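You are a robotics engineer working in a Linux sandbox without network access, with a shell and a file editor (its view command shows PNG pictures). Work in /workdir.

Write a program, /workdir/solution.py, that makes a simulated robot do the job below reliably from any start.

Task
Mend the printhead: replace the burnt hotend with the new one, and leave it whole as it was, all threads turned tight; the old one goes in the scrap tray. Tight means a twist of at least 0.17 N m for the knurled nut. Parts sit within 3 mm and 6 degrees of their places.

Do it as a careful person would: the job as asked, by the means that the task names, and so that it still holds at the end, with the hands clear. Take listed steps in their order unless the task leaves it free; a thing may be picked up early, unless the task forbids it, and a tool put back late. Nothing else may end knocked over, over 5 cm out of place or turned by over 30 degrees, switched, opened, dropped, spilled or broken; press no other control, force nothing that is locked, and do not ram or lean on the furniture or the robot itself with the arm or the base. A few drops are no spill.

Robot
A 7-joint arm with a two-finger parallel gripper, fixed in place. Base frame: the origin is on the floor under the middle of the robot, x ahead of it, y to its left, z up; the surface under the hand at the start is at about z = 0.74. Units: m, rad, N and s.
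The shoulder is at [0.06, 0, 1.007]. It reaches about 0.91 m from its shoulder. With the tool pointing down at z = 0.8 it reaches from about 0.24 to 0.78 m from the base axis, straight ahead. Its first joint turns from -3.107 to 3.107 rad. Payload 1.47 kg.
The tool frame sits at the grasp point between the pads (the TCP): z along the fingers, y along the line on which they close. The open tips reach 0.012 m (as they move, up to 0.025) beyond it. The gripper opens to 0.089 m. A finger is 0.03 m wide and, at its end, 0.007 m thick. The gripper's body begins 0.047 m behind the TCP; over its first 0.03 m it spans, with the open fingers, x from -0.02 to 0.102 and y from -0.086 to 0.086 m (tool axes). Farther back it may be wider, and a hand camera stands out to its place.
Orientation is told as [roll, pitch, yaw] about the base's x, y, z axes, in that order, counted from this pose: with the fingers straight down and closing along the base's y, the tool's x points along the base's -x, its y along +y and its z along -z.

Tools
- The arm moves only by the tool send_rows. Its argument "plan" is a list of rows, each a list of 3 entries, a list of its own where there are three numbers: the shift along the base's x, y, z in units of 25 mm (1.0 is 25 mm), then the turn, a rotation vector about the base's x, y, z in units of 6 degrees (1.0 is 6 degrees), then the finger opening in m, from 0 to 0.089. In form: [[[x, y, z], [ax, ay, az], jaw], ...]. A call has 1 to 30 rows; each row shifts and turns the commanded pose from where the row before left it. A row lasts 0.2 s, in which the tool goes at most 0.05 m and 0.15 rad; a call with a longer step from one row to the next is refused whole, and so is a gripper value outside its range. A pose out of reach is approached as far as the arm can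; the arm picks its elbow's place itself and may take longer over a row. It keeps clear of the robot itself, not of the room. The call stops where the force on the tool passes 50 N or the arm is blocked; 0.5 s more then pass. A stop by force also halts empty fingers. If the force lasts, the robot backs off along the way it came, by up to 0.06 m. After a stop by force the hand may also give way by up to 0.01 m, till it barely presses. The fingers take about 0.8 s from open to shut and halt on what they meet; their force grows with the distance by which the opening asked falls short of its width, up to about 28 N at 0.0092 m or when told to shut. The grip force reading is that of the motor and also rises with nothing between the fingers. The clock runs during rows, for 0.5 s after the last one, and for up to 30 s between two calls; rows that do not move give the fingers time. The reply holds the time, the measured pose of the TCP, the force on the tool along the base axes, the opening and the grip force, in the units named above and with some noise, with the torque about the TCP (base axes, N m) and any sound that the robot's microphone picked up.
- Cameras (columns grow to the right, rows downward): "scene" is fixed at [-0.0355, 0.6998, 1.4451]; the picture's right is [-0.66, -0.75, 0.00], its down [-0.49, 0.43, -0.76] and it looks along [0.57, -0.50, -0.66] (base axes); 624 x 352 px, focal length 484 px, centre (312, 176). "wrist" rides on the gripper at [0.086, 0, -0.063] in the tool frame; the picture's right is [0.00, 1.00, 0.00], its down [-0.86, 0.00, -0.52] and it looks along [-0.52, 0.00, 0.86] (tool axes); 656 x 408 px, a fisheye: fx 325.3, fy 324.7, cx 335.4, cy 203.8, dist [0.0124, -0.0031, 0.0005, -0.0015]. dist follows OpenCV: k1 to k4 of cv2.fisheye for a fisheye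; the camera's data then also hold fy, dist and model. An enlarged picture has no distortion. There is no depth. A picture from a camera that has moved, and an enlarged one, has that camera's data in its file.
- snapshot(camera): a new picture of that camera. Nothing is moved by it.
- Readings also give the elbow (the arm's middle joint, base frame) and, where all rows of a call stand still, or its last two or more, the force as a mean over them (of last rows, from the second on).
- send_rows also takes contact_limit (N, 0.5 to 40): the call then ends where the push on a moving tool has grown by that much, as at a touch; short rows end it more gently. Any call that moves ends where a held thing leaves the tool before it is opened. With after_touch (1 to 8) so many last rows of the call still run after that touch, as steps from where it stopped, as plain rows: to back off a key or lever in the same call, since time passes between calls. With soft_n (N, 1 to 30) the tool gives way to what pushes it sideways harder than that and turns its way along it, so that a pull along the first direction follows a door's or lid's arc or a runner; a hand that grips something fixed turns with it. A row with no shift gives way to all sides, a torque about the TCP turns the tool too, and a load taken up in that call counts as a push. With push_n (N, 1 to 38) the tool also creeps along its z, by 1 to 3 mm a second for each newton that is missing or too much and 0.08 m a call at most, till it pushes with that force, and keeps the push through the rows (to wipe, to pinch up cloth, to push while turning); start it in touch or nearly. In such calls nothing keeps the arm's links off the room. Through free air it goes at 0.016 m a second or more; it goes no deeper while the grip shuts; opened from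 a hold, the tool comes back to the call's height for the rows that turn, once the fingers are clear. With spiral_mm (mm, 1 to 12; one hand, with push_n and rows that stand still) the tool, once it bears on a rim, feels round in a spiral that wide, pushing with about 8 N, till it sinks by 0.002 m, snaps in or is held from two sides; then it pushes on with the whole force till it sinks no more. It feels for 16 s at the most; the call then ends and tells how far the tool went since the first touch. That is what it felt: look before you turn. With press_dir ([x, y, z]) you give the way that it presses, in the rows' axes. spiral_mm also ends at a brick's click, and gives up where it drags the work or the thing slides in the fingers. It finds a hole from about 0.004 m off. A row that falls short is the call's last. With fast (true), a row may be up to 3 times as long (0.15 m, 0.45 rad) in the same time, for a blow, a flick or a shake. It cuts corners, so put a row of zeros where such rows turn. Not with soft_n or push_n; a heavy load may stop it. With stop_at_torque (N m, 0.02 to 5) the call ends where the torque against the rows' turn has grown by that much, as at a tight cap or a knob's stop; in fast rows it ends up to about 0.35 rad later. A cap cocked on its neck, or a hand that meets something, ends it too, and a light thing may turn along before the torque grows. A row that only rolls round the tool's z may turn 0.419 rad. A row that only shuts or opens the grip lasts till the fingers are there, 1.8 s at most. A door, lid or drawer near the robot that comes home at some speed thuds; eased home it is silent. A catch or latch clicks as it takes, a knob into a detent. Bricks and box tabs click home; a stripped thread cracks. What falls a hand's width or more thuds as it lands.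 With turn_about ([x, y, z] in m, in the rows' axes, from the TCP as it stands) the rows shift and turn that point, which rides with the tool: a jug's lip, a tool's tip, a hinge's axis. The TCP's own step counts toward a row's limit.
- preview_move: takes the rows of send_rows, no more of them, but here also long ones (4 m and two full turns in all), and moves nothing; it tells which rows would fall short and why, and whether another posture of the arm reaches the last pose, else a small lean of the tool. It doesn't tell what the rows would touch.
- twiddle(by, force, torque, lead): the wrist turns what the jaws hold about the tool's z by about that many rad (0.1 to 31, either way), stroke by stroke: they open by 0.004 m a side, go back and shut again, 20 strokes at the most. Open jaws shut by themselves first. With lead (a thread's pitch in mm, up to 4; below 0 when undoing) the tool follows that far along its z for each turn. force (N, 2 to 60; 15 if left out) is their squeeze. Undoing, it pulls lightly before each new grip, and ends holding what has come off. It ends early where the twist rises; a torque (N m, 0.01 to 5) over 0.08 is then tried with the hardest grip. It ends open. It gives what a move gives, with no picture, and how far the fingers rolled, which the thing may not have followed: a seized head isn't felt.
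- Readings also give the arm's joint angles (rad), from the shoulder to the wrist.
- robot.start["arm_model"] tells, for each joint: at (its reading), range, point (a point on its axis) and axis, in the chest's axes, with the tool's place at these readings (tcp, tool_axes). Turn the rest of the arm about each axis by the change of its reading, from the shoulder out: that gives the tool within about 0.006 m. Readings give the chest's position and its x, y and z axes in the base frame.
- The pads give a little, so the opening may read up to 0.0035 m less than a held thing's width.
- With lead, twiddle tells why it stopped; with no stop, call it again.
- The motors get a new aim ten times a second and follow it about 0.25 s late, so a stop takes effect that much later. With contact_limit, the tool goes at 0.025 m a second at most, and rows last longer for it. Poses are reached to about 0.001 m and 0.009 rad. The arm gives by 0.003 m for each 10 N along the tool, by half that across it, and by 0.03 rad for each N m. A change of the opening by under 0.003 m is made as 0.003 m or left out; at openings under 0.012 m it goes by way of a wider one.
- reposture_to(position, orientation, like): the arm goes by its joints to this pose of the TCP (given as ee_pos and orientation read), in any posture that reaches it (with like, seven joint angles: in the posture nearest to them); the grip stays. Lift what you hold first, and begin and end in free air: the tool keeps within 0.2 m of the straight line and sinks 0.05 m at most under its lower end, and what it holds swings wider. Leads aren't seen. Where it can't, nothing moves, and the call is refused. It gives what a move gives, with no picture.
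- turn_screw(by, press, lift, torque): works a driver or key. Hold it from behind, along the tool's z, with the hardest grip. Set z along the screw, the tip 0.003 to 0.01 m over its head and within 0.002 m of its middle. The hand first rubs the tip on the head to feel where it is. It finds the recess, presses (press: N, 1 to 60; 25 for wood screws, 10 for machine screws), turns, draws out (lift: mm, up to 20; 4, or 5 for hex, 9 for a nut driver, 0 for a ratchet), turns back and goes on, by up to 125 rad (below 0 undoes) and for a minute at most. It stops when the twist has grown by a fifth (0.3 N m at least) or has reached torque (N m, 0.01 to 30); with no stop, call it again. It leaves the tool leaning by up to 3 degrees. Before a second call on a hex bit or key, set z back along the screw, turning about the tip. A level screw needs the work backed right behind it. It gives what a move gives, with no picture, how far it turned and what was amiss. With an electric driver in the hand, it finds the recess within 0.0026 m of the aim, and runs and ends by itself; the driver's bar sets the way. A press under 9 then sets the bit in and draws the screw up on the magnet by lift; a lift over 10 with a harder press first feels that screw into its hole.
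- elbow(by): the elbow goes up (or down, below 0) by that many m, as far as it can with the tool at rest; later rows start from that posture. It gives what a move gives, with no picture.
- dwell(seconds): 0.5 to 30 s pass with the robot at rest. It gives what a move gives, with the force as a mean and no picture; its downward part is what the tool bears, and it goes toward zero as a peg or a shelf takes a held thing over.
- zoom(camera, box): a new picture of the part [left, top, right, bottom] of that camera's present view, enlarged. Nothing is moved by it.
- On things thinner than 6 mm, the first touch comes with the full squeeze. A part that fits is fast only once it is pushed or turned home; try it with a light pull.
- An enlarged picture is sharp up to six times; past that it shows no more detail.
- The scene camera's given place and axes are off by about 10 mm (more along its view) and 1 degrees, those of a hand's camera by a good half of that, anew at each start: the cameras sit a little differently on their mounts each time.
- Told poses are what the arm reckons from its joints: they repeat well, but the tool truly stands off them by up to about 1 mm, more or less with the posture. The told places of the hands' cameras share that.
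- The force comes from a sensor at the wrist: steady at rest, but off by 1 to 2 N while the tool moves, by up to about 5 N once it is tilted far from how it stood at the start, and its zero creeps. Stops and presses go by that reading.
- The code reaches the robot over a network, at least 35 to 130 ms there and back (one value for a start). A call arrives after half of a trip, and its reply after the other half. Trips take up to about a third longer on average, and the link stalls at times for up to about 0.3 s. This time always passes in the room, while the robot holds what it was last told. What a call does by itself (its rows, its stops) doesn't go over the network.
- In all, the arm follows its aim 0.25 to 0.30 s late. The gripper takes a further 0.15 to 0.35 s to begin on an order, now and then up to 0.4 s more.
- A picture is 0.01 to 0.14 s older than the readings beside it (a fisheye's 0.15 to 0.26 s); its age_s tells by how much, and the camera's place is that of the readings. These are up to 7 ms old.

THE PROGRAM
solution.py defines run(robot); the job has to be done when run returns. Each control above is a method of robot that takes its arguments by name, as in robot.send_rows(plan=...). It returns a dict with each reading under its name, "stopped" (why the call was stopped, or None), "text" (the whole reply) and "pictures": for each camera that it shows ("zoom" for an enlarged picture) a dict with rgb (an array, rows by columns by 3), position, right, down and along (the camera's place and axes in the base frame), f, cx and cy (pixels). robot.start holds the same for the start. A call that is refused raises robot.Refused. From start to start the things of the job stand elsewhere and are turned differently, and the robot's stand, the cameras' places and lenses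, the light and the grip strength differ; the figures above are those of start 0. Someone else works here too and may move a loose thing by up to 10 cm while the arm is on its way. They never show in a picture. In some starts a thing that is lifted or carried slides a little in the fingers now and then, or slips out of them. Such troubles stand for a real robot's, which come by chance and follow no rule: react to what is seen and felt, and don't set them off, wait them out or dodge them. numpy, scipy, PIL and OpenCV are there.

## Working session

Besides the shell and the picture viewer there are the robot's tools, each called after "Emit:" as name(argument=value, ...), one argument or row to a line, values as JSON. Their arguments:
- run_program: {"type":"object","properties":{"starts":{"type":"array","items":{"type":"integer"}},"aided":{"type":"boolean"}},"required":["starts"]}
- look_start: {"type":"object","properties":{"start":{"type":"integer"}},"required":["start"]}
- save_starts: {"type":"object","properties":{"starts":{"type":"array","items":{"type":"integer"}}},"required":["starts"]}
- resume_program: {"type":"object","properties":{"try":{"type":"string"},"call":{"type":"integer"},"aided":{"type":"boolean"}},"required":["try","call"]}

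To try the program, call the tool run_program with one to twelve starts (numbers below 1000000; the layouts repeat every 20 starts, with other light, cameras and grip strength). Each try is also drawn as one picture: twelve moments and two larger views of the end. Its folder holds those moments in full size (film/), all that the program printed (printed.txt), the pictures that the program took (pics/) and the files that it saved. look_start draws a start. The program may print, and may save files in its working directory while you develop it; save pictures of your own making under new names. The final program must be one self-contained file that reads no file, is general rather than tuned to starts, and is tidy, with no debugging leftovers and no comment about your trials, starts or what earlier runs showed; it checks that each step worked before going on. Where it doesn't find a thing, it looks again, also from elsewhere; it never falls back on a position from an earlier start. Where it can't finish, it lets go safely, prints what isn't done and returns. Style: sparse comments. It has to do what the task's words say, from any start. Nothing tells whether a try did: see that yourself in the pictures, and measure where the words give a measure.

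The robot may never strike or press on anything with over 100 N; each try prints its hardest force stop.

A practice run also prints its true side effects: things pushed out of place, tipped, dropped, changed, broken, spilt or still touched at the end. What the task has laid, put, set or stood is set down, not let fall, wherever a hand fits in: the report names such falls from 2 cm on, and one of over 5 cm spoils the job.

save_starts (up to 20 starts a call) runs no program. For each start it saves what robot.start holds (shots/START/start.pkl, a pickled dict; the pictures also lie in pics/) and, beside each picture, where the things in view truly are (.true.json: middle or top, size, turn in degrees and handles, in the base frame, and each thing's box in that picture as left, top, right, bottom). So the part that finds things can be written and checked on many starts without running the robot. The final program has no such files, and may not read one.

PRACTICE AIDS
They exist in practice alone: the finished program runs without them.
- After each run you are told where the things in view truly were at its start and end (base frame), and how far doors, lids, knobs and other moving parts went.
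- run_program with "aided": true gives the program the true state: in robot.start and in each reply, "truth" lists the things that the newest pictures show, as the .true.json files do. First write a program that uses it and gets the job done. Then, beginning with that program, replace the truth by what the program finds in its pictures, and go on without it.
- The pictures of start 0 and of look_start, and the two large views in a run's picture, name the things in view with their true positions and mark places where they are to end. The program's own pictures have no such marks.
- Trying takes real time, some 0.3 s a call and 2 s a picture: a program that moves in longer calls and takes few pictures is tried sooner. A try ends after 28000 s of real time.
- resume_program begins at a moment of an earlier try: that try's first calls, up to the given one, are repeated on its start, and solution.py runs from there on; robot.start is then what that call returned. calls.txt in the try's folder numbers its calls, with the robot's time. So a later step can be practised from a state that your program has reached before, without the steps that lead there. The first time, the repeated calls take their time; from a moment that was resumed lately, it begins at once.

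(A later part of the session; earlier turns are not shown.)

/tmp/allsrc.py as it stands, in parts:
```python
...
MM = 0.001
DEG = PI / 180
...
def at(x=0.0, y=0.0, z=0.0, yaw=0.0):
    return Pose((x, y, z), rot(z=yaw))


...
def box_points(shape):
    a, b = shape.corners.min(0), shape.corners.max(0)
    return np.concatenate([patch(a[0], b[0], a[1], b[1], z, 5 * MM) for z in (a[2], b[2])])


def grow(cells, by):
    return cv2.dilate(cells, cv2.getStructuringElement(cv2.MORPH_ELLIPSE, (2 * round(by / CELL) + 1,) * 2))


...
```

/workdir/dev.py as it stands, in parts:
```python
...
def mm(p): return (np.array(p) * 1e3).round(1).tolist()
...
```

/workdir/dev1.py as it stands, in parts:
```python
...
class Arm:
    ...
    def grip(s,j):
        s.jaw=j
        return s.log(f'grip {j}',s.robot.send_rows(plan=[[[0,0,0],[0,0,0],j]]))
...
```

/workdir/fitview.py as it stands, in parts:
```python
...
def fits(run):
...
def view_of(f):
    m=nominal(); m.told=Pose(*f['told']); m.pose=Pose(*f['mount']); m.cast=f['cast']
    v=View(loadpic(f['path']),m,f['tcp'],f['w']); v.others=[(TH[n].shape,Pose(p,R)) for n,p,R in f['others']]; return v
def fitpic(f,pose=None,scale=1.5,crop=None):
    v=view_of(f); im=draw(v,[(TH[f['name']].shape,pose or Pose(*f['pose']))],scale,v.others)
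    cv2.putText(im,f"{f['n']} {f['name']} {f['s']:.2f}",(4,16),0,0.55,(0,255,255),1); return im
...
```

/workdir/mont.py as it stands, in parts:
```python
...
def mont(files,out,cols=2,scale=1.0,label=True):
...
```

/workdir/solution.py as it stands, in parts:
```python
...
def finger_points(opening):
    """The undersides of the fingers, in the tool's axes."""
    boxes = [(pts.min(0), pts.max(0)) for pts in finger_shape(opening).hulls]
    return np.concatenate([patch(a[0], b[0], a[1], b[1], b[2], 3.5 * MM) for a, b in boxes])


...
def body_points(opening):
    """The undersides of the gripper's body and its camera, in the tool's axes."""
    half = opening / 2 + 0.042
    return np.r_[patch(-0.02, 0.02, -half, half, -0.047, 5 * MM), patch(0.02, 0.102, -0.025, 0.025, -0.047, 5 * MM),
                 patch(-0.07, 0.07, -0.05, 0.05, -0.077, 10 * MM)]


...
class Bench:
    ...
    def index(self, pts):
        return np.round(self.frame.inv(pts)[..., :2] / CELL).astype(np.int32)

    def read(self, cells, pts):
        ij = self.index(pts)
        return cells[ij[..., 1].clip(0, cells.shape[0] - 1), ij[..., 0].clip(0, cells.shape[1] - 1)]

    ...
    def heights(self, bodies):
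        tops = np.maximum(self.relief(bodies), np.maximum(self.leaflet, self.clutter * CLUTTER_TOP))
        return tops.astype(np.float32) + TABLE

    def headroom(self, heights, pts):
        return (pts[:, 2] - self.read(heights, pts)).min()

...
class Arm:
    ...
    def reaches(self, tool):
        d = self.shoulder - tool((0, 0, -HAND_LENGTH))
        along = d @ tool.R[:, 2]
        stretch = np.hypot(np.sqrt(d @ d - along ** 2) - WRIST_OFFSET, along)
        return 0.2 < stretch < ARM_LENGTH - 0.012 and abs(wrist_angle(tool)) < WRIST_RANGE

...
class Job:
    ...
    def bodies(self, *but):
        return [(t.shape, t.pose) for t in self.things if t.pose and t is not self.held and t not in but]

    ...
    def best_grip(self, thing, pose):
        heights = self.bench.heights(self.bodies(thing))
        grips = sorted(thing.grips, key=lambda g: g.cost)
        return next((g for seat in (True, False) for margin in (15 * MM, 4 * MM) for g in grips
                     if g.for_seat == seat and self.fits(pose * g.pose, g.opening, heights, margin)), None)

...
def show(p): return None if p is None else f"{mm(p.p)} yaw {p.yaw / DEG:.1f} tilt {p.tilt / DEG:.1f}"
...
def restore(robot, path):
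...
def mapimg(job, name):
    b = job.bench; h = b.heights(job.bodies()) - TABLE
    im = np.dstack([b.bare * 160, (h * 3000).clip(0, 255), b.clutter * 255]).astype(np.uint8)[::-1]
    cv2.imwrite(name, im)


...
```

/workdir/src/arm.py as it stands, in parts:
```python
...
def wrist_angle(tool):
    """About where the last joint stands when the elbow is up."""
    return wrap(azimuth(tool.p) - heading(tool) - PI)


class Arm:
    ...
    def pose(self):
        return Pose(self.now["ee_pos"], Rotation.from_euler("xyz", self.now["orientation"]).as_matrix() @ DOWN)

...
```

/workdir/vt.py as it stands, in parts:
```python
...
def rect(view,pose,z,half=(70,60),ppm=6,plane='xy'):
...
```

Emit:
run_program(
  starts=[1,4,9,11],
  aided=true,
)

```text
start 1: the program ran to its end; ended at 999 s after 770 calls; force stops 0; side effects: none; picture: runs/019_start1/film.png
truly, at the start (base frame, m): new hotend middle [0.426, 0.347, 0.751], turned -118.0 degrees; purple clamp middle [0.315, 0.484, 0.774], turned -45.0 degrees; black fan middle [0.315, 0.484, 0.793], turned -45.0 degrees; grey fan cover middle [0.315, 0.484, 0.798], turned -45.0 degrees; knurled nut middle [0.291, 0.508, 0.813], turned -45.0 degrees; knurled nut middle [0.338, 0.461, 0.813], turned -45.0 degrees; burnt hotend middle [0.309, 0.479, 0.769], turned -45.0 degrees; scrap tray top [0.201, 0.624, 0.744], turned -18.0 degrees
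truly, at the end (base frame, m): new hotend middle [0.31, 0.479, 0.769], turned -45.0 degrees; purple clamp middle [0.314, 0.485, 0.774], turned -45.0 degrees; black fan middle [0.314, 0.484, 0.793], turned -45.0 degrees; grey fan cover middle [0.315, 0.485, 0.798], turned -45.0 degrees; knurled nut middle [0.291, 0.508, 0.813], turned -94.0 degrees; knurled nut middle [0.338, 0.461, 0.813], turned -80.0 degrees; burnt hotend middle [0.202, 0.628, 0.755], turned 71.0 degrees; scrap tray top [0.201, 0.624, 0.744], turned -18.0 degrees; scrap tray middle [0.201, 0.624, 0.753], turned -18.0 degrees; leaflet middle [0.471, 0.66, 0.873], turned -46.0 degrees
The hotend is replaced and both nuts are tight.

start 4: the program ran to its end; ended at 1071 s after 756 calls; force stops 0; side effects: none; picture: runs/019_start4/film.png
truly, at the start (base frame, m): new hotend middle [0.235, 0.447, 0.751], turned 104.0 degrees; purple clamp middle [0.35, 0.52, 0.774], turned -45.0 degrees; black fan middle [0.35, 0.52, 0.793], turned -45.0 degrees; grey fan cover middle [0.35, 0.52, 0.798], turned -45.0 degrees; knurled nut middle [0.327, 0.543, 0.813], turned -45.0 degrees; knurled nut middle [0.373, 0.496, 0.813], turned -45.0 degrees; burnt hotend middle [0.345, 0.514, 0.769], turned -45.0 degrees; scrap tray top [0.209, 0.686, 0.744], turned -61.0 degrees
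truly, at the end (base frame, m): new hotend middle [0.345, 0.515, 0.769], turned -45.0 degrees; purple clamp middle [0.35, 0.52, 0.774], turned -45.0 degrees; black fan middle [0.35, 0.521, 0.793], turned -45.0 degrees; grey fan cover middle [0.35, 0.52, 0.798], turned -45.0 degrees; knurled nut middle [0.327, 0.543, 0.813], turned -88.0 degrees; knurled nut middle [0.373, 0.496, 0.813], turned -87.0 degrees; burnt hotend middle [0.211, 0.687, 0.755], turned 29.0 degrees; scrap tray top [0.209, 0.686, 0.744], turned -61.0 degrees; leaflet middle [0.462, 0.701, 0.873], turned -45.0 degrees; scrap tray middle [0.209, 0.686, 0.753], turned -61.0 degrees
The hotend is replaced and both nuts are tight.

start 9: the program ran to its end; ended at 984 s after 701 calls; force stops 0; side effects: none; picture: runs/019_start9/film.png
truly, at the start (base frame, m): new hotend middle [0.396, -0.003, 0.751], turned -103.0 degrees; purple clamp middle [0.465, 0.12, 0.774], turned -90.0 degrees; black fan middle [0.465, 0.12, 0.793], turned -90.0 degrees; grey fan cover middle [0.465, 0.12, 0.798], turned -90.0 degrees; knurled nut middle [0.465, 0.153, 0.813], turned -90.0 degrees; knurled nut middle [0.465, 0.087, 0.813], turned -90.0 degrees; burnt hotend middle [0.458, 0.12, 0.769], turned -90.0 degrees; scrap tray top [0.45, 0.291, 0.744], turned -109.0 degrees; leaflet middle [0.687, 0.13, 0.873], turned -93.0 degrees
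truly, at the end (base frame, m): new hotend middle [0.458, 0.119, 0.769], turned -90.0 degrees; purple clamp middle [0.465, 0.12, 0.774], turned -90.0 degrees; black fan middle [0.465, 0.12, 0.793], turned -90.0 degrees; grey fan cover middle [0.465, 0.12, 0.798], turned -90.0 degrees; knurled nut middle [0.465, 0.153, 0.813], turned -143.0 degrees; knurled nut middle [0.465, 0.087, 0.813], turned -129.0 degrees; burnt hotend middle [0.445, 0.292, 0.755], turned -19.0 degrees; scrap tray top [0.45, 0.291, 0.744], turned -109.0 degrees; scrap tray middle [0.45, 0.291, 0.753], turned -109.0 degrees; leaflet middle [0.687, 0.13, 0.873], turned -93.0 degrees
!! 340 the new hotend has moved
!! 566 the nut slipped out of the fingers
The hotend is replaced and both nuts are tight.

start 11: the program ran to its end; ended at 482 s after 352 calls; force stops 0; side effects: none; picture: runs/019_start11/film.png
truly, at the start (base frame, m): new hotend middle [0.195, 0.355, 0.751], turned 51.0 degrees; purple clamp middle [0.208, 0.52, 0.774], turned -45.0 degrees; black fan middle [0.208, 0.52, 0.793], turned -45.0 degrees; grey fan cover middle [0.208, 0.52, 0.798], turned -45.0 degrees; knurled nut middle [0.185, 0.543, 0.813], turned -45.0 degrees; knurled nut middle [0.232, 0.496, 0.813], turned -45.0 degrees; burnt hotend middle [0.203, 0.514, 0.769], turned -45.0 degrees; scrap tray top [0.135, 0.762, 0.744], turned -26.0 degrees; leaflet middle [0.381, 0.574, 0.873], turned -39.0 degrees
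truly, at the end (base frame, m): new hotend middle [0.195, 0.355, 0.751], turned 51.0 degrees; purple clamp middle [-0.008, 0.593, 0.756], turned -45.0 degrees; black fan middle [0.141, 0.445, 0.747], turned 45.0 degrees; grey fan cover middle [0.316, 0.363, 0.748], turned -45.0 degrees; knurled nut middle [0.101, 0.632, 0.747], turned -114.0 degrees; knurled nut middle [0.125, 0.577, 0.747], turned -110.0 degrees; burnt hotend middle [0.06, 0.505, 0.751], turned -45.0 degrees; scrap tray top [0.135, 0.762, 0.744], turned -26.0 degrees; leaflet middle [0.381, 0.574, 0.873], turned -39.0 degrees; scrap tray middle [0.135, 0.762, 0.753], turned -26.0 degrees
!! 343 the scrap tray is out of reach
Stopped: the scrap tray is out of reach. Not done: put the burnt hotend in the scrap tray; fit the new hotend; fit the clamp; fit the fan; fit the fan cover; screw a nut on tight; screw a nut on tight.
```

```bash
cd /workdir; for s in 1 9; do grep -n -B6 -A9 "torque grew" runs/019_start$s/log.txt | tail -32 | cut -c1-200; echo; done
```

```text
656-  637  {'n': 1, 'd': [0.0, 0.0, 0.0]} t817.5 [0.3377,0.4613,0.8363] [-0.003,-0.007,0.302] [0.1,0.5,-0.4] 0.025 j3,7 0.665 -2.149 
657-  638  {'n': 1, 'd': [0.0, 0.0, -1.3]} t818.3 [0.3377,0.4613,0.8363] [-0.003,-0.007,0.302] [-0.6,0.1,1.2] 0.025 j3,7 0.665 -2.149 
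658:  639  {'stop_at_torque': 0.19, 'n': 24, 'd': [0.0, 0.0, 0.0]} t819.3 [0.3376,0.4613,0.8363] [-0.003,-0.007,0.278] [-0.2,0.7,-0.2] 0.025 j3,7 0.661 -2.126 ['stopped in row 3: the torque grew by th
659-  640  {'n': 1, 'd': [0.0, 0.0, 0.0]} t820.5 [0.3376,0.4613,0.8363] [-0.004,-0.007,0.285] [-0.2,0.5,-0.3] 0.0355 j3,7 0.661 -2.131 
660-    fit#641 nut support 0.79 colour 0.39 [337.2, 461.3, 806.6] yaw -45.2 tilt 0.0 fx [32.7, -0.4, 66.6] yaw 0.0 tilt 0.0
661-== saved 12 call 641
662-===== screw_on nut
663-  642  {'n': 2, 'd': [0.0, 0.0, 16.4]} t821.6 [0.3376,0.4612,0.8524] [-0.004,-0.007,0.285] [-0.3,0.2,-0.6] 0.0355 j3,7 0.679 -2.147 
664-  643  {'n': 9, 'd': [95.6, 0.4, -48.7]} t823.9 [0.4336,0.4613,0.8044] [-0.003,0.002,-0.786] [-0.3,0.6,-0.2] 0.0355 j3,7 0.401 -1.276 
665-    fit#644 nut support 0.60 colour 1.00 [433.4, 463.2, 740.0] yaw -45.2 tilt 0.0 fx [99.1, 69.2, 0.0] yaw -0.0 tilt 0.0
666-  645  {'n': 1, 'd': [0.2, 1.5, -8.0]} t824.9 [0.4328,0.4633,0.7959] [-0.003,0.002,-0.784] [-0.3,0.4,-0.3] 0.0355 j3,7 0.396 -1.271 
667-  646  {'contact_limit': 6, 'n': 7, 'd': [0.0, 0.0, -27.0]} t826.8 [0.4335,0.463,0.7688] [-0.003,0.002,-0.784] [-0.2,0.6,-0.2] 0.0355 j3,7 0.38 -1.258 
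--
776-  755  {'n': 1, 'd': [0.0, 0.0, -1.3]} t970.4 [0.291,0.5081,0.8363] [-0.002,0.002,0.409] [0.0,0.1,1.8] 0.025 j3,7 0.819 -2.058 
777-  756  {'stop_at_torque': 0.18, 'n': 7, 'd': [0.0, 0.0, 0.0]} t972.4 [0.2909,0.5079,0.8358] [-0.005,0.0,-1.993] [-0.4,0.6,2.5] 0.025 j3,7 0.389 0.14 
778-  757  {'n': 1, 'd': [0.0, 0.0, 0.0]} t973.5 [0.2912,0.5078,0.8348] [-0.005,0.0,-1.993] [0.0,1.1,-0.5] 0.0358 j3,7 0.389 0.141 
779-  758  {'n': 7, 'd': [0.0, 0.0, 0.0]} t975.5 [0.291,0.5082,0.835] [0.003,-0.002,0.423] [-0.2,1.2,-0.5] 0.0358 j3,7 0.822 -2.066 
780-  759  {'n': 1, 'd': [0.0, 0.0, 0.0]} t977.0 [0.2913,0.508,0.835] [0.003,-0.004,0.412] [-0.1,0.6,-0.3] 0.025 j3,7 0.82 -2.058 
781-  760  {'n': 1, 'd': [0.0, 0.0, -1.3]} t977.8 [0.2913,0.508,0.835] [0.003,-0.004,0.412] [-0.2,0.2,1.7] 0.025 j3,7 0.82 -2.058 
782:  761  {'stop_at_torque': 0.15, 'n': 21, 'd': [0.0, 0.0, 0.0]} t981.9 [0.2913,0.5075,0.8347] [-0.002,0.004,-1.409] [0.1,0.9,0.5] 0.025 j3,7 0.492 -0.396 ['stopped in row 17: the torque grew by the
783-  762  {'n': 1, 'd': [0.0, 0.0, 0.0]} t983.0 [0.2912,0.5074,0.8345] [-0.002,0.003,-1.398] [-0.1,1.1,-0.3] 0.0355 j3,7 0.494 -0.405 
784-  763  {'n': 5, 'd': [0.0, 0.0, 0.0]} t984.6 [0.2915,0.5079,0.835] [0.005,-0.004,0.422] [-0.1,0.9,-0.3] 0.0358 j3,7 0.824 -2.066 
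785-  764  {'n': 1, 'd': [0.0, 0.0, 0.0]} t986.0 [0.2916,0.5081,0.8349] [0.005,-0.004,0.421] [-0.1,-0.2,0.8] 0.025 j3,7 0.822 -2.065 
786-  765  {'n': 1, 'd': [0.0, 0.0, -1.3]} t986.7 [0.2916,0.5081,0.8349] [0.003,-0.004,0.421] [-0.4,-1.2,3.0] 0.025 j3,7 0.822 -2.065 
787:  766  {'stop_at_torque': 0.29, 'n': 24, 'd': [0.0, 0.0, 0.0]} t992.8 [0.2914,0.5079,0.8344] [0.004,0.002,0.058] [0.2,0.0,1.4] 0.025 j3,7 0.757 -1.737 ['stopped in row 14: the torque grew by the a
788-  767  {'n': 1, 'd': [0.0, 0.0, 0.0]} t994.0 [0.2914,0.5079,0.8344] [0.004,0.002,0.059] [0.1,1.0,-0.4] 0.0355 j3,7 0.757 -1.738 
789-    fit#768 nut support 0.72 colour 0.39 [290.8, 508.1, 806.8] yaw -45.2 tilt 0.0 fx [-33.3, -0.4, 66.8] yaw -0.0 tilt 0.0
790-== saved 13 call 768
791-===== withdraw
792-  769  {'n': 9, 'd': [0.0, 0.0, 83.6]} t996.5 [0.2915,0.508,0.9181] [0.004,0.002,0.059] [0.1,0.8,-0.5] 0.0355 j3,7 0.836 -1.806 
793-  770  {'n': 8, 'd': [-33.7, -79.4, 72.0]} t998.6 [0.2577,0.429,0.9903] [0.0,-0.002,-0.787] [0.1,0.9,-0.4] 0.0355 j3,7 0.82 -1.22 
794-== saved 14 call 770

570-  551  {'n': 1, 'd': [0.0, 0.0, -1.3]} t784.8 [0.4649,0.0864,0.8354] [0.007,0.002,-0.456] [-0.8,0.9,2.6] 0.0248 j3,7 0.162 -2.482 
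571:  552  {'stop_at_torque': 0.22, 'n': 24, 'd': [0.0, 0.0, 0.0]} t788.3 [0.4649,0.0864,0.8354] [0.007,0.002,-0.62] [0.2,0.8,1.2] 0.0248 j3,7 0.161 -2.314 ['stopped in row 7: the torque grew by the a
572-  553  {'n': 1, 'd': [0.0, 0.0, 0.0]} t789.6 [0.4649,0.0864,0.8353] [0.005,0.002,-0.611] [0.3,0.2,0.2] 0.036 j3,7 0.161 -2.323 
573-    fit#554 nut support 0.69 colour 0.39 [465.1, 86.5, 806.4] yaw -90.4 tilt 0.0 fx [33.0, 0.0, 66.4] yaw 0.0 tilt 0.0
574-== saved 12 call 554
575-===== screw_on nut
576-  555  {'n': 2, 'd': [0.0, 0.0, 17.0]} t790.8 [0.4647,0.0867,0.852] [0.007,0.002,-0.611] [-0.1,-0.1,-0.1] 0.036 j3,7 0.161 -2.33 
577-  556  {'n': 12, 'd': [-115.0, 117.8, -48.4]} t793.8 [0.3495,0.2045,0.8042] [-0.002,-0.003,-1.569] [0.6,-0.1,-0.3] 0.036 j3,7 0.417 -0.991 
578-    fit#557 nut support 0.71 colour 0.96 [350.3, 203.4, 740.0] yaw -90.4 tilt 0.0 fx [-83.2, -115.5, 0.0] yaw -0.0 tilt 0.0
579-  558  {'n': 1, 'd': [0.5, -0.8, -8.0]} t794.9 [0.3504,0.2035,0.7964] [-0.002,-0.003,-1.567] [0.2,-0.4,0.2] 0.036 j3,7 0.415 -0.983 
580-  559  {'contact_limit': 6, 'n': 7, 'd': [0.0, 0.0, -27.0]} t796.9 [0.3502,0.2039,0.769] [-0.002,-0.003,-1.567] [0.5,0.2,0.1] 0.036 j3,7 0.407 -0.915 
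--
707-  685  {'stop_at_torque': 0.15, 'n': 7, 'd': [0.0, 0.0, 0.0]} t957.4 [0.465,0.1526,0.8357] [0.0,0.003,-2.73] [-0.5,0.0,2.8] 0.0244 j3,7 0.178 -0.035 
708-  686  {'n': 1, 'd': [0.0, 0.0, 0.0]} t958.6 [0.465,0.1526,0.8346] [0.0,0.003,-2.73] [0.7,0.2,0.3] 0.0355 j3,7 0.178 -0.035 
709-  687  {'n': 7, 'd': [0.0, 0.0, 0.0]} t960.9 [0.4653,0.1529,0.8347] [0.0,0.004,-0.321] [0.6,-0.3,-0.1] 0.0355 j3,7 0.304 -2.433 
710-  688  {'n': 1, 'd': [0.2, -0.3, 1.2]} t961.7 [0.4659,0.1523,0.8359] [-0.002,-0.005,-0.326] [-0.1,-0.1,-0.1] 0.0355 j3,7 0.302 -2.419 
711-  689  {'n': 1, 'd': [0.0, 0.0, 0.0]} t963.1 [0.466,0.1525,0.836] [-0.002,-0.005,-0.324] [0.4,0.1,0.0] 0.0248 j3,7 0.302 -2.419 
712-  690  {'n': 1, 'd': [0.0, 0.0, -1.3]} t963.9 [0.466,0.1526,0.836] [-0.002,-0.005,-0.324] [-0.8,-0.5,2.5] 0.0248 j3,7 0.302 -2.419 
713:  691  {'stop_at_torque': 0.15, 'n': 21, 'd': [0.0, 0.0, 0.0]} t968.3 [0.4648,0.1523,0.8356] [0.002,-0.002,-2.142] [0.4,0.3,-0.1] 0.0248 j3,7 0.208 -0.616 ['stopped in row 17: the torque grew by t
714-  692  {'n': 1, 'd': [0.0, 0.0, 0.0]} t969.5 [0.4648,0.1523,0.8356] [0.002,-0.002,-2.14] [0.4,0.1,0.0] 0.0355 j3,7 0.208 -0.618 
715-  693  {'n': 5, 'd': [0.0, 0.0, 0.0]} t971.1 [0.4648,0.1527,0.8357] [-0.003,-0.002,-0.313] [0.4,-0.1,0.3] 0.0355 j3,7 0.3 -2.433 
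716-  694  {'n': 1, 'd': [0.6, -0.2, 0.1]} t972.0 [0.4649,0.1523,0.8356] [-0.004,-0.002,-0.325] [0.3,0.2,0.2] 0.0355 j3,7 0.298 -2.423 
717-  695  {'n': 1, 'd': [0.0, 0.0, 0.0]} t973.4 [0.4661,0.1526,0.8358] [-0.002,-0.002,-0.323] [1.2,1.9,0.4] 0.0248 j3,7 0.298 -2.424 
718-  696  {'n': 1, 'd': [0.0, 0.0, -1.3]} t974.2 [0.4661,0.1526,0.8358] [-0.002,-0.004,-0.323] [1.6,2.5,2.0] 0.0248 j3,7 0.298 -2.424 
719:  697  {'stop_at_torque': 0.23, 'n': 24, 'd': [0.0, 0.0, 0.0]} t977.9 [0.466,0.1523,0.8356] [0.003,0.0,-0.496] [1.5,1.0,0.7] 0.0248 j3,7 0.29 -2.26 ['stopped in row 8: the torque grew by the amoun
720-  698  {'n': 1, 'd': [0.0, 0.0, 0.0]} t979.1 [0.466,0.1523,0.8355] [0.003,0.0,-0.496] [0.2,-0.4,0.0] 0.0355 j3,7 0.29 -2.262 
721-    fit#699 nut support 0.78 colour 0.39 [465.0, 153.1, 806.8] yaw -90.4 tilt 0.0 fx [-33.6, -0.5, 66.8] yaw 0.0 tilt 0.0
722-== saved 13 call 699
723-===== withdraw
724-  700  {'n': 8, 'd': [0.0, 0.0, 70.4]} t981.5 [0.4652,0.1524,0.9058] [0.003,0.0,-0.496] [0.3,-0.1,-0.2] 0.0355 j3,7 0.29 -2.302 
725-  701  {'n': 9, 'd': [-80.7, -32.3, 84.0]} t984.0 [0.3848,0.1207,0.9892] [0.002,-0.002,-1.576] [0.7,0.2,0.0] 0.0355 j3,7 0.323 -1.347 
726-== saved 14 call 701
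```

View /workdir/runs/019_start11/film.png

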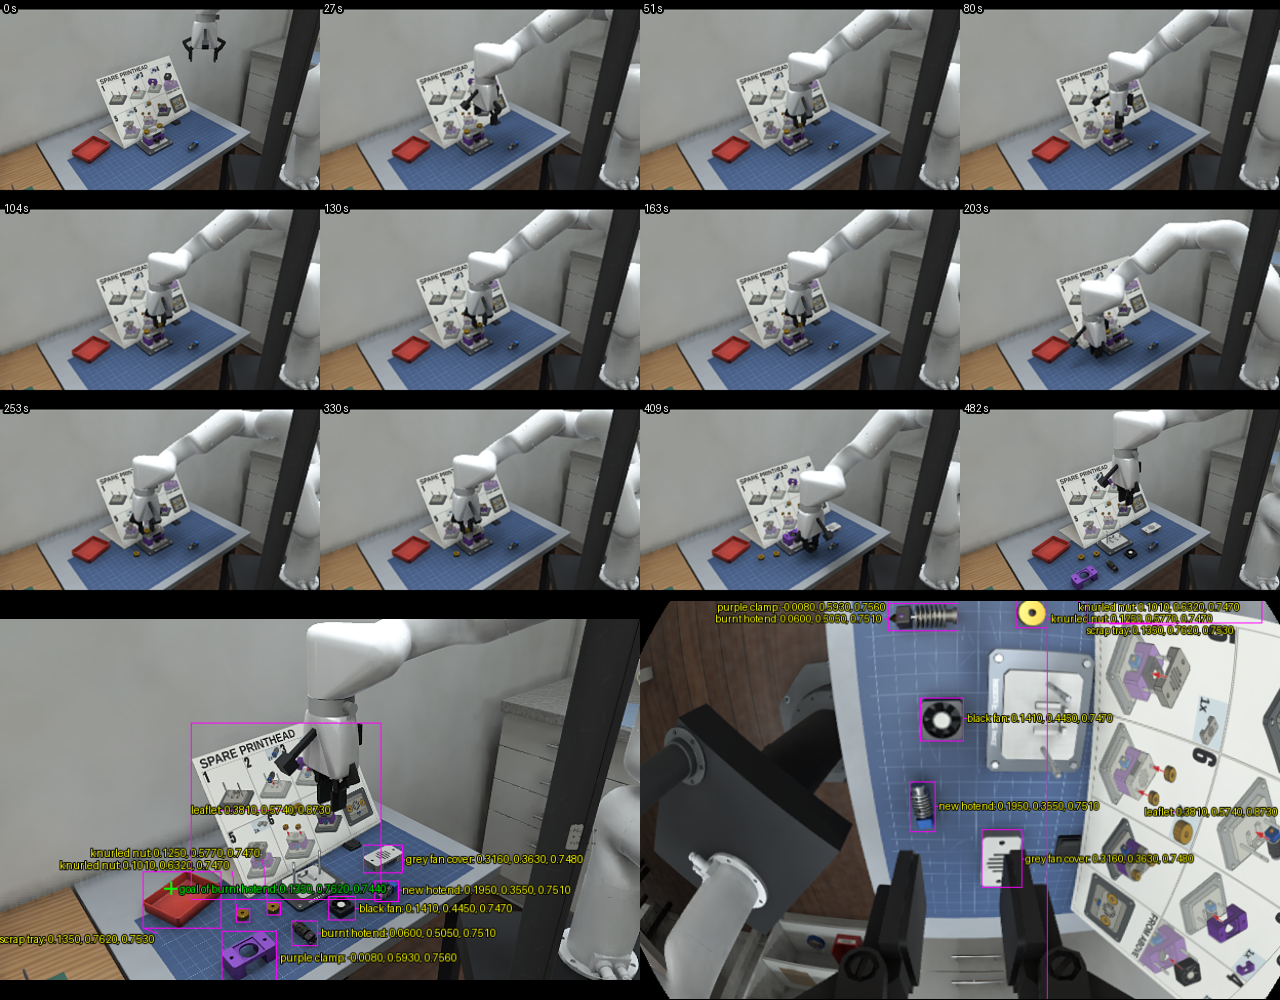

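```bash
cd /workdir && grep -n -A22 "===== discard" runs/019_start11/log.txt | cut -c1-200; cat > t8.py <<'EOF'
import sys
src=open('/workdir/solution.py').read(); exec(compile(src,'sol','exec'))
class R: start={}; Refused=Exception
def off(run,n):
    os.chdir('/tmp'); return restore(R(),f'/workdir/runs/{run}/state_{n}.pkl')
EOF
cat > t9.py <<'EOF'
exec(open('/workdir/t8.py').read())
job=off('019_start11',6); print(job.arm.shoulder, show(job.tray.pose))
g=job.best_grip(job.burnt,job.burnt.pose); print(job.burnt.grips.index(g))
h=job.bench.heights(job.bodies(job.burnt))
for g in job.burnt.grips[:3]:
    t=job.burnt.pose*g.pose; print(job.arm.reaches(t), job.bench.headroom(h,t(finger_points(.029))), job.bench.headroom(h,t(body_points(.029))))
mapimg(job,'/tmp/map.png')
EOF
python3 t9.py
```

```text
338:===== discard burnt hotend
339-  330  {'n': 16, 'd': [189.0, -99.7, 1.7]} t448.0 [0.1826,0.4929,0.8238] [0.002,0.351,-2.358] [-0.3,-0.6,0.3] 0.0292 j3,7 -0.08 1.037 
340-    fit#331 burnt hotend support 0.90 colour 0.23 [203.3, 514.5, 769.0] yaw -44.8 tilt 0.0 fx [-0.1, -7.8, 29.0] yaw 0.1 tilt 0.0
341-  332  {'n': 2, 'd': [-0.4, -0.3, 0.0]} t449.4 [0.1812,0.493,0.8237] [0.002,0.351,-2.356] [-0.2,-0.2,-0.1] 0.0292 j3,7 -0.08 1.038 
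342-    fit#333 burnt hotend support 0.89 colour 0.23 [202.7, 514.3, 769.0] yaw -44.8 tilt 0.0 fx [-0.5, -8.3, 29.0] yaw 0.1 tilt 0.0
343-  334  {'n': 1, 'd': [-0.6, -0.2, -8.0]} t450.5 [0.1814,0.4919,0.8159] [0.002,0.351,-2.356] [-0.3,-0.1,0.0] 0.0292 j3,7 -0.089 1.059 
344-  335  {'contact_limit': 6, 'n': 7, 'd': [0.0, 0.0, -27.0]} t452.5 [0.1812,0.4931,0.7888] [0.002,0.351,-2.356] [-0.4,0.0,0.0] 0.0292 j3,7 -0.124 1.129 
345-    fit#336 burnt hotend support 0.90 colour 0.22 [203.1, 514.2, 769.0] yaw -44.8 tilt 0.0 fx [-0.1, -8.0, 29.0] yaw 0.1 tilt 0.0
346-  337  {'n': 1, 'd': [-0.0, -0.8, -0.1]} t453.6 [0.181,0.4921,0.7884] [0.002,0.351,-2.356] [-0.4,-0.3,0.0] 0.0292 j3,7 -0.126 1.131 
347-  338  {'n': 1, 'd': [0.0, 0.0, 0.0]} t455.0 [0.1809,0.4923,0.7886] [0.0,0.347,-2.353] [0.1,-0.5,-0.2] 0.018 j3,7 -0.119 1.117 
348-  339  {'n': 4, 'd': [0.0, 0.0, 6.0]} t456.4 [0.1811,0.4917,0.7941] [0.0,0.347,-2.353] [-0.2,-0.4,-0.5] 0.018 j3,7 -0.106 1.101 
349-  340  {'n': 7, 'd': [0.0, 0.0, 61.7]} t458.5 [0.181,0.4916,0.8557] [0.0,0.347,-2.351] [-0.2,0.1,-0.4] 0.018 j3,7 -0.033 0.958 
350-  341  {'n': 19, 'd': [-53.6, 207.5, 35.0]} t462.9 [0.1271,0.699,0.8912] [0.002,0.002,-0.183] [-0.6,0.2,-0.6] 0.018 j3,7 0.387 -1.374 
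351-  342  {'contact_limit': 8, 'n': 4, 'd': [0.0, 0.0, -21.4]} t464.5 [0.1275,0.6986,0.8698] [0.003,0.002,-0.185] [-0.7,0.3,-0.5] 0.018 j3,7 0.387 -1.363 
352-    fit#343 scrap tray support 0.73 colour 0.89 [133.3, 758.9, 739.9] yaw 154.5 tilt 0.1 fx [-222.3, 116.0, -0.1] yaw -160.6 tilt 0.1
353-!! Unfinished the scrap tray is out of reach
354-===== withdraw
355-  344  {'n': 20, 'd': [-87.3, -218.4, -69.5]} t469.5 [0.0396,0.4804,0.801] [0.002,0.351,-2.351] [0.1,-0.1,-0.6] 0.018 j3,7 -0.403 1.361 
356-    fit#345 burnt hotend (held) support 0.93 colour 0.45 [62.5, 502.9, 781.4] yaw -45.0 tilt 0.2 fx [-91.7, -115.4, 41.4] yaw -0.1 tilt 0.2
357-  347  {'contact_limit': 5, 'n': 7, 'd': [-0.7, -0.4, -24.9]} t471.9 [0.0394,0.4796,0.7747] [0.004,0.351,-2.351] [-0.1,-0.2,-0.4] 0.018 j3,7 -0.408 1.4 
358-  348  {'contact_limit': 2.5, 'n': 13, 'd': [0.0, 0.0, -12.1]} t473.9 [0.0392,0.4798,0.7706] [0.004,0.351,-2.351] [-0.1,-0.3,-0.1] 0.018 j3,7 -0.408 1.407 ['stopped in row 7: the force on the tool
359-  349  {'n': 1, 'd': [0.0, 0.0, 0.0]} t475.1 [0.0392,0.4798,0.7706] [0.002,0.351,-2.351] [-0.1,-0.4,-0.4] 0.0288 j3,7 -0.408 1.407 
360-  350  {'n': 5, 'd': [0.0, 0.0, 35.0]} t476.8 [0.0393,0.4799,0.8059] [0.002,0.351,-2.351] [-0.3,-0.3,-0.4] 0.0288 j3,7 -0.391 1.361 
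[ 0.0599 -0.0001  1.007 ] [137.8, 757.9, 740.0] yaw 155.0 tilt 0.0
2
True 0.009104746359870575 0.04999996852874755
True 0.007067460076707444 0.057425068110846356
True 0.005204353645984705 0.06803125539856336
```

```bash
cd /workdir && cat > t9.py <<'EOF'
exec(open('/workdir/t8.py').read())
job=off('019_start11',6); self=job
thing=job.held=job.burnt; job.grip=thing.grips[2]; job.in_hand=job.grip.pose.inv; tray=job.tray
heights = self.bench.heights(self.bodies()); walls = grow(heights, 6 * MM)
for yaw in range(0,360,30):
    target=tray.pose*at(0,0,4*MM+thing.lie,yaw*DEG); goal=target*job.in_hand.inv
    print(yaw, job.arm.reaches(goal), round(wrist_angle(goal),2), mm([self.bench.headroom(walls, target(box_points(thing.shape))), self.bench.headroom(walls-MM,goal(finger_points(.029))), self.bench.headroom(walls-MM,goal(body_points(.029)))]))
mapimg(job,'/tmp/map.png')
im=cv2.imread('/tmp/map.png'); cv2.imwrite('/tmp/map.png',cv2.resize(im,None,fx=2,fy=2))
EOF
python3 t9.py
```

```text
0 False -2.89 [-0.0, -11.3, -190.8]
30 False 2.88 [-0.0, -18.8, -184.7]
60 False 2.38 [-0.0, -11.3, -128.6]
90 False 1.87 [-0.0, 3.2, -16.5]
120 False 1.34 [-0.0, -11.3, 47.1]
150 True 0.81 [-0.0, -18.8, 47.1]
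180 True 0.27 [-0.0, -11.3, 51.6]
210 True -0.28 [-0.0, -18.8, -94.9]
240 True -0.82 [-0.0, -11.3, -190.3]
270 False -1.35 [-0.0, 3.2, -190.8]
300 False -1.88 [-0.0, -11.3, -190.8]
330 False -2.39 [-0.0, -18.8, -190.8]
```

View /tmp/map.png

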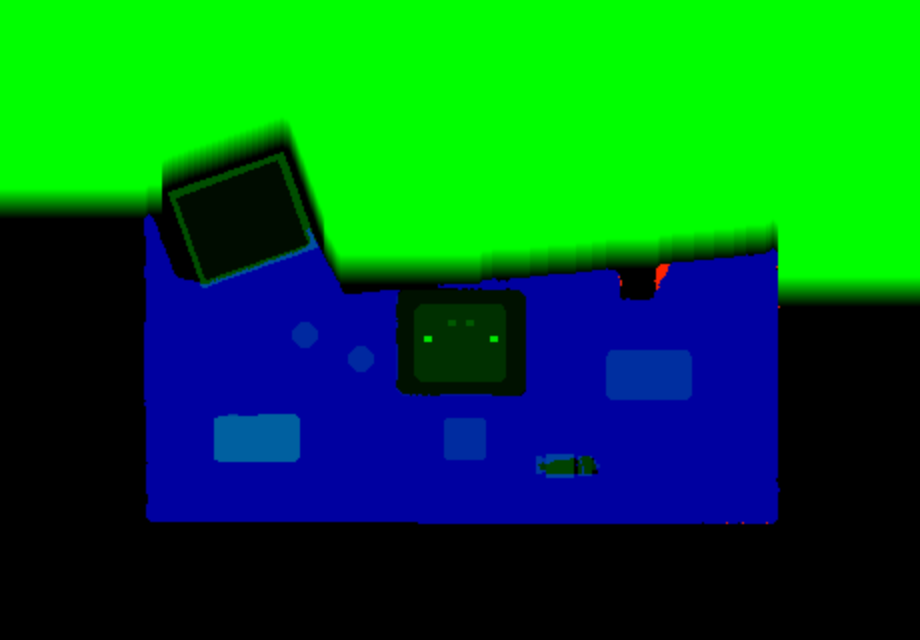

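```bash
cd /workdir && cat > t6.py <<'EOF'
from fitview import *
ims=[]
for run,tr in (('019_start11',(.135,.762,-26)),('019_start1',(.201,.624,-18)),('019_start9',(.45,.291,-109))):
    F=[f for f in fits(run) if f['name']=='scrap tray']
    for f in F: print(run,f['n'],f['s'],f['pose'][0]-(tr[0],tr[1],.74))
    f=F[0]; v=view_of(f); ims.append(fitpic(f,scale=1.1))
    ims.append(rect(v,at(tr[0],tr[1],.74,tr[2]*DEG),26,(72,72),5))
mont(ims[:4],'/tmp/fit.png',2)
EOF
python3 t6.py
```

```text
019_start11 343 0.7269503546099291 [-0.0017 -0.0031 -0.0001]
019_start1 318 0.8314176245210728 [-0.0001  0.0003 -0.0003]
019_start1 322 0.8864628820960698 [-0.0003  0.0004 -0.0004]
019_start9 317 0.9125475285171103 [-0.0008  0.0005 -0.    ]
019_start9 320 0.8883928571428571 [-0.0003 -0.0002 -0.0003]
```

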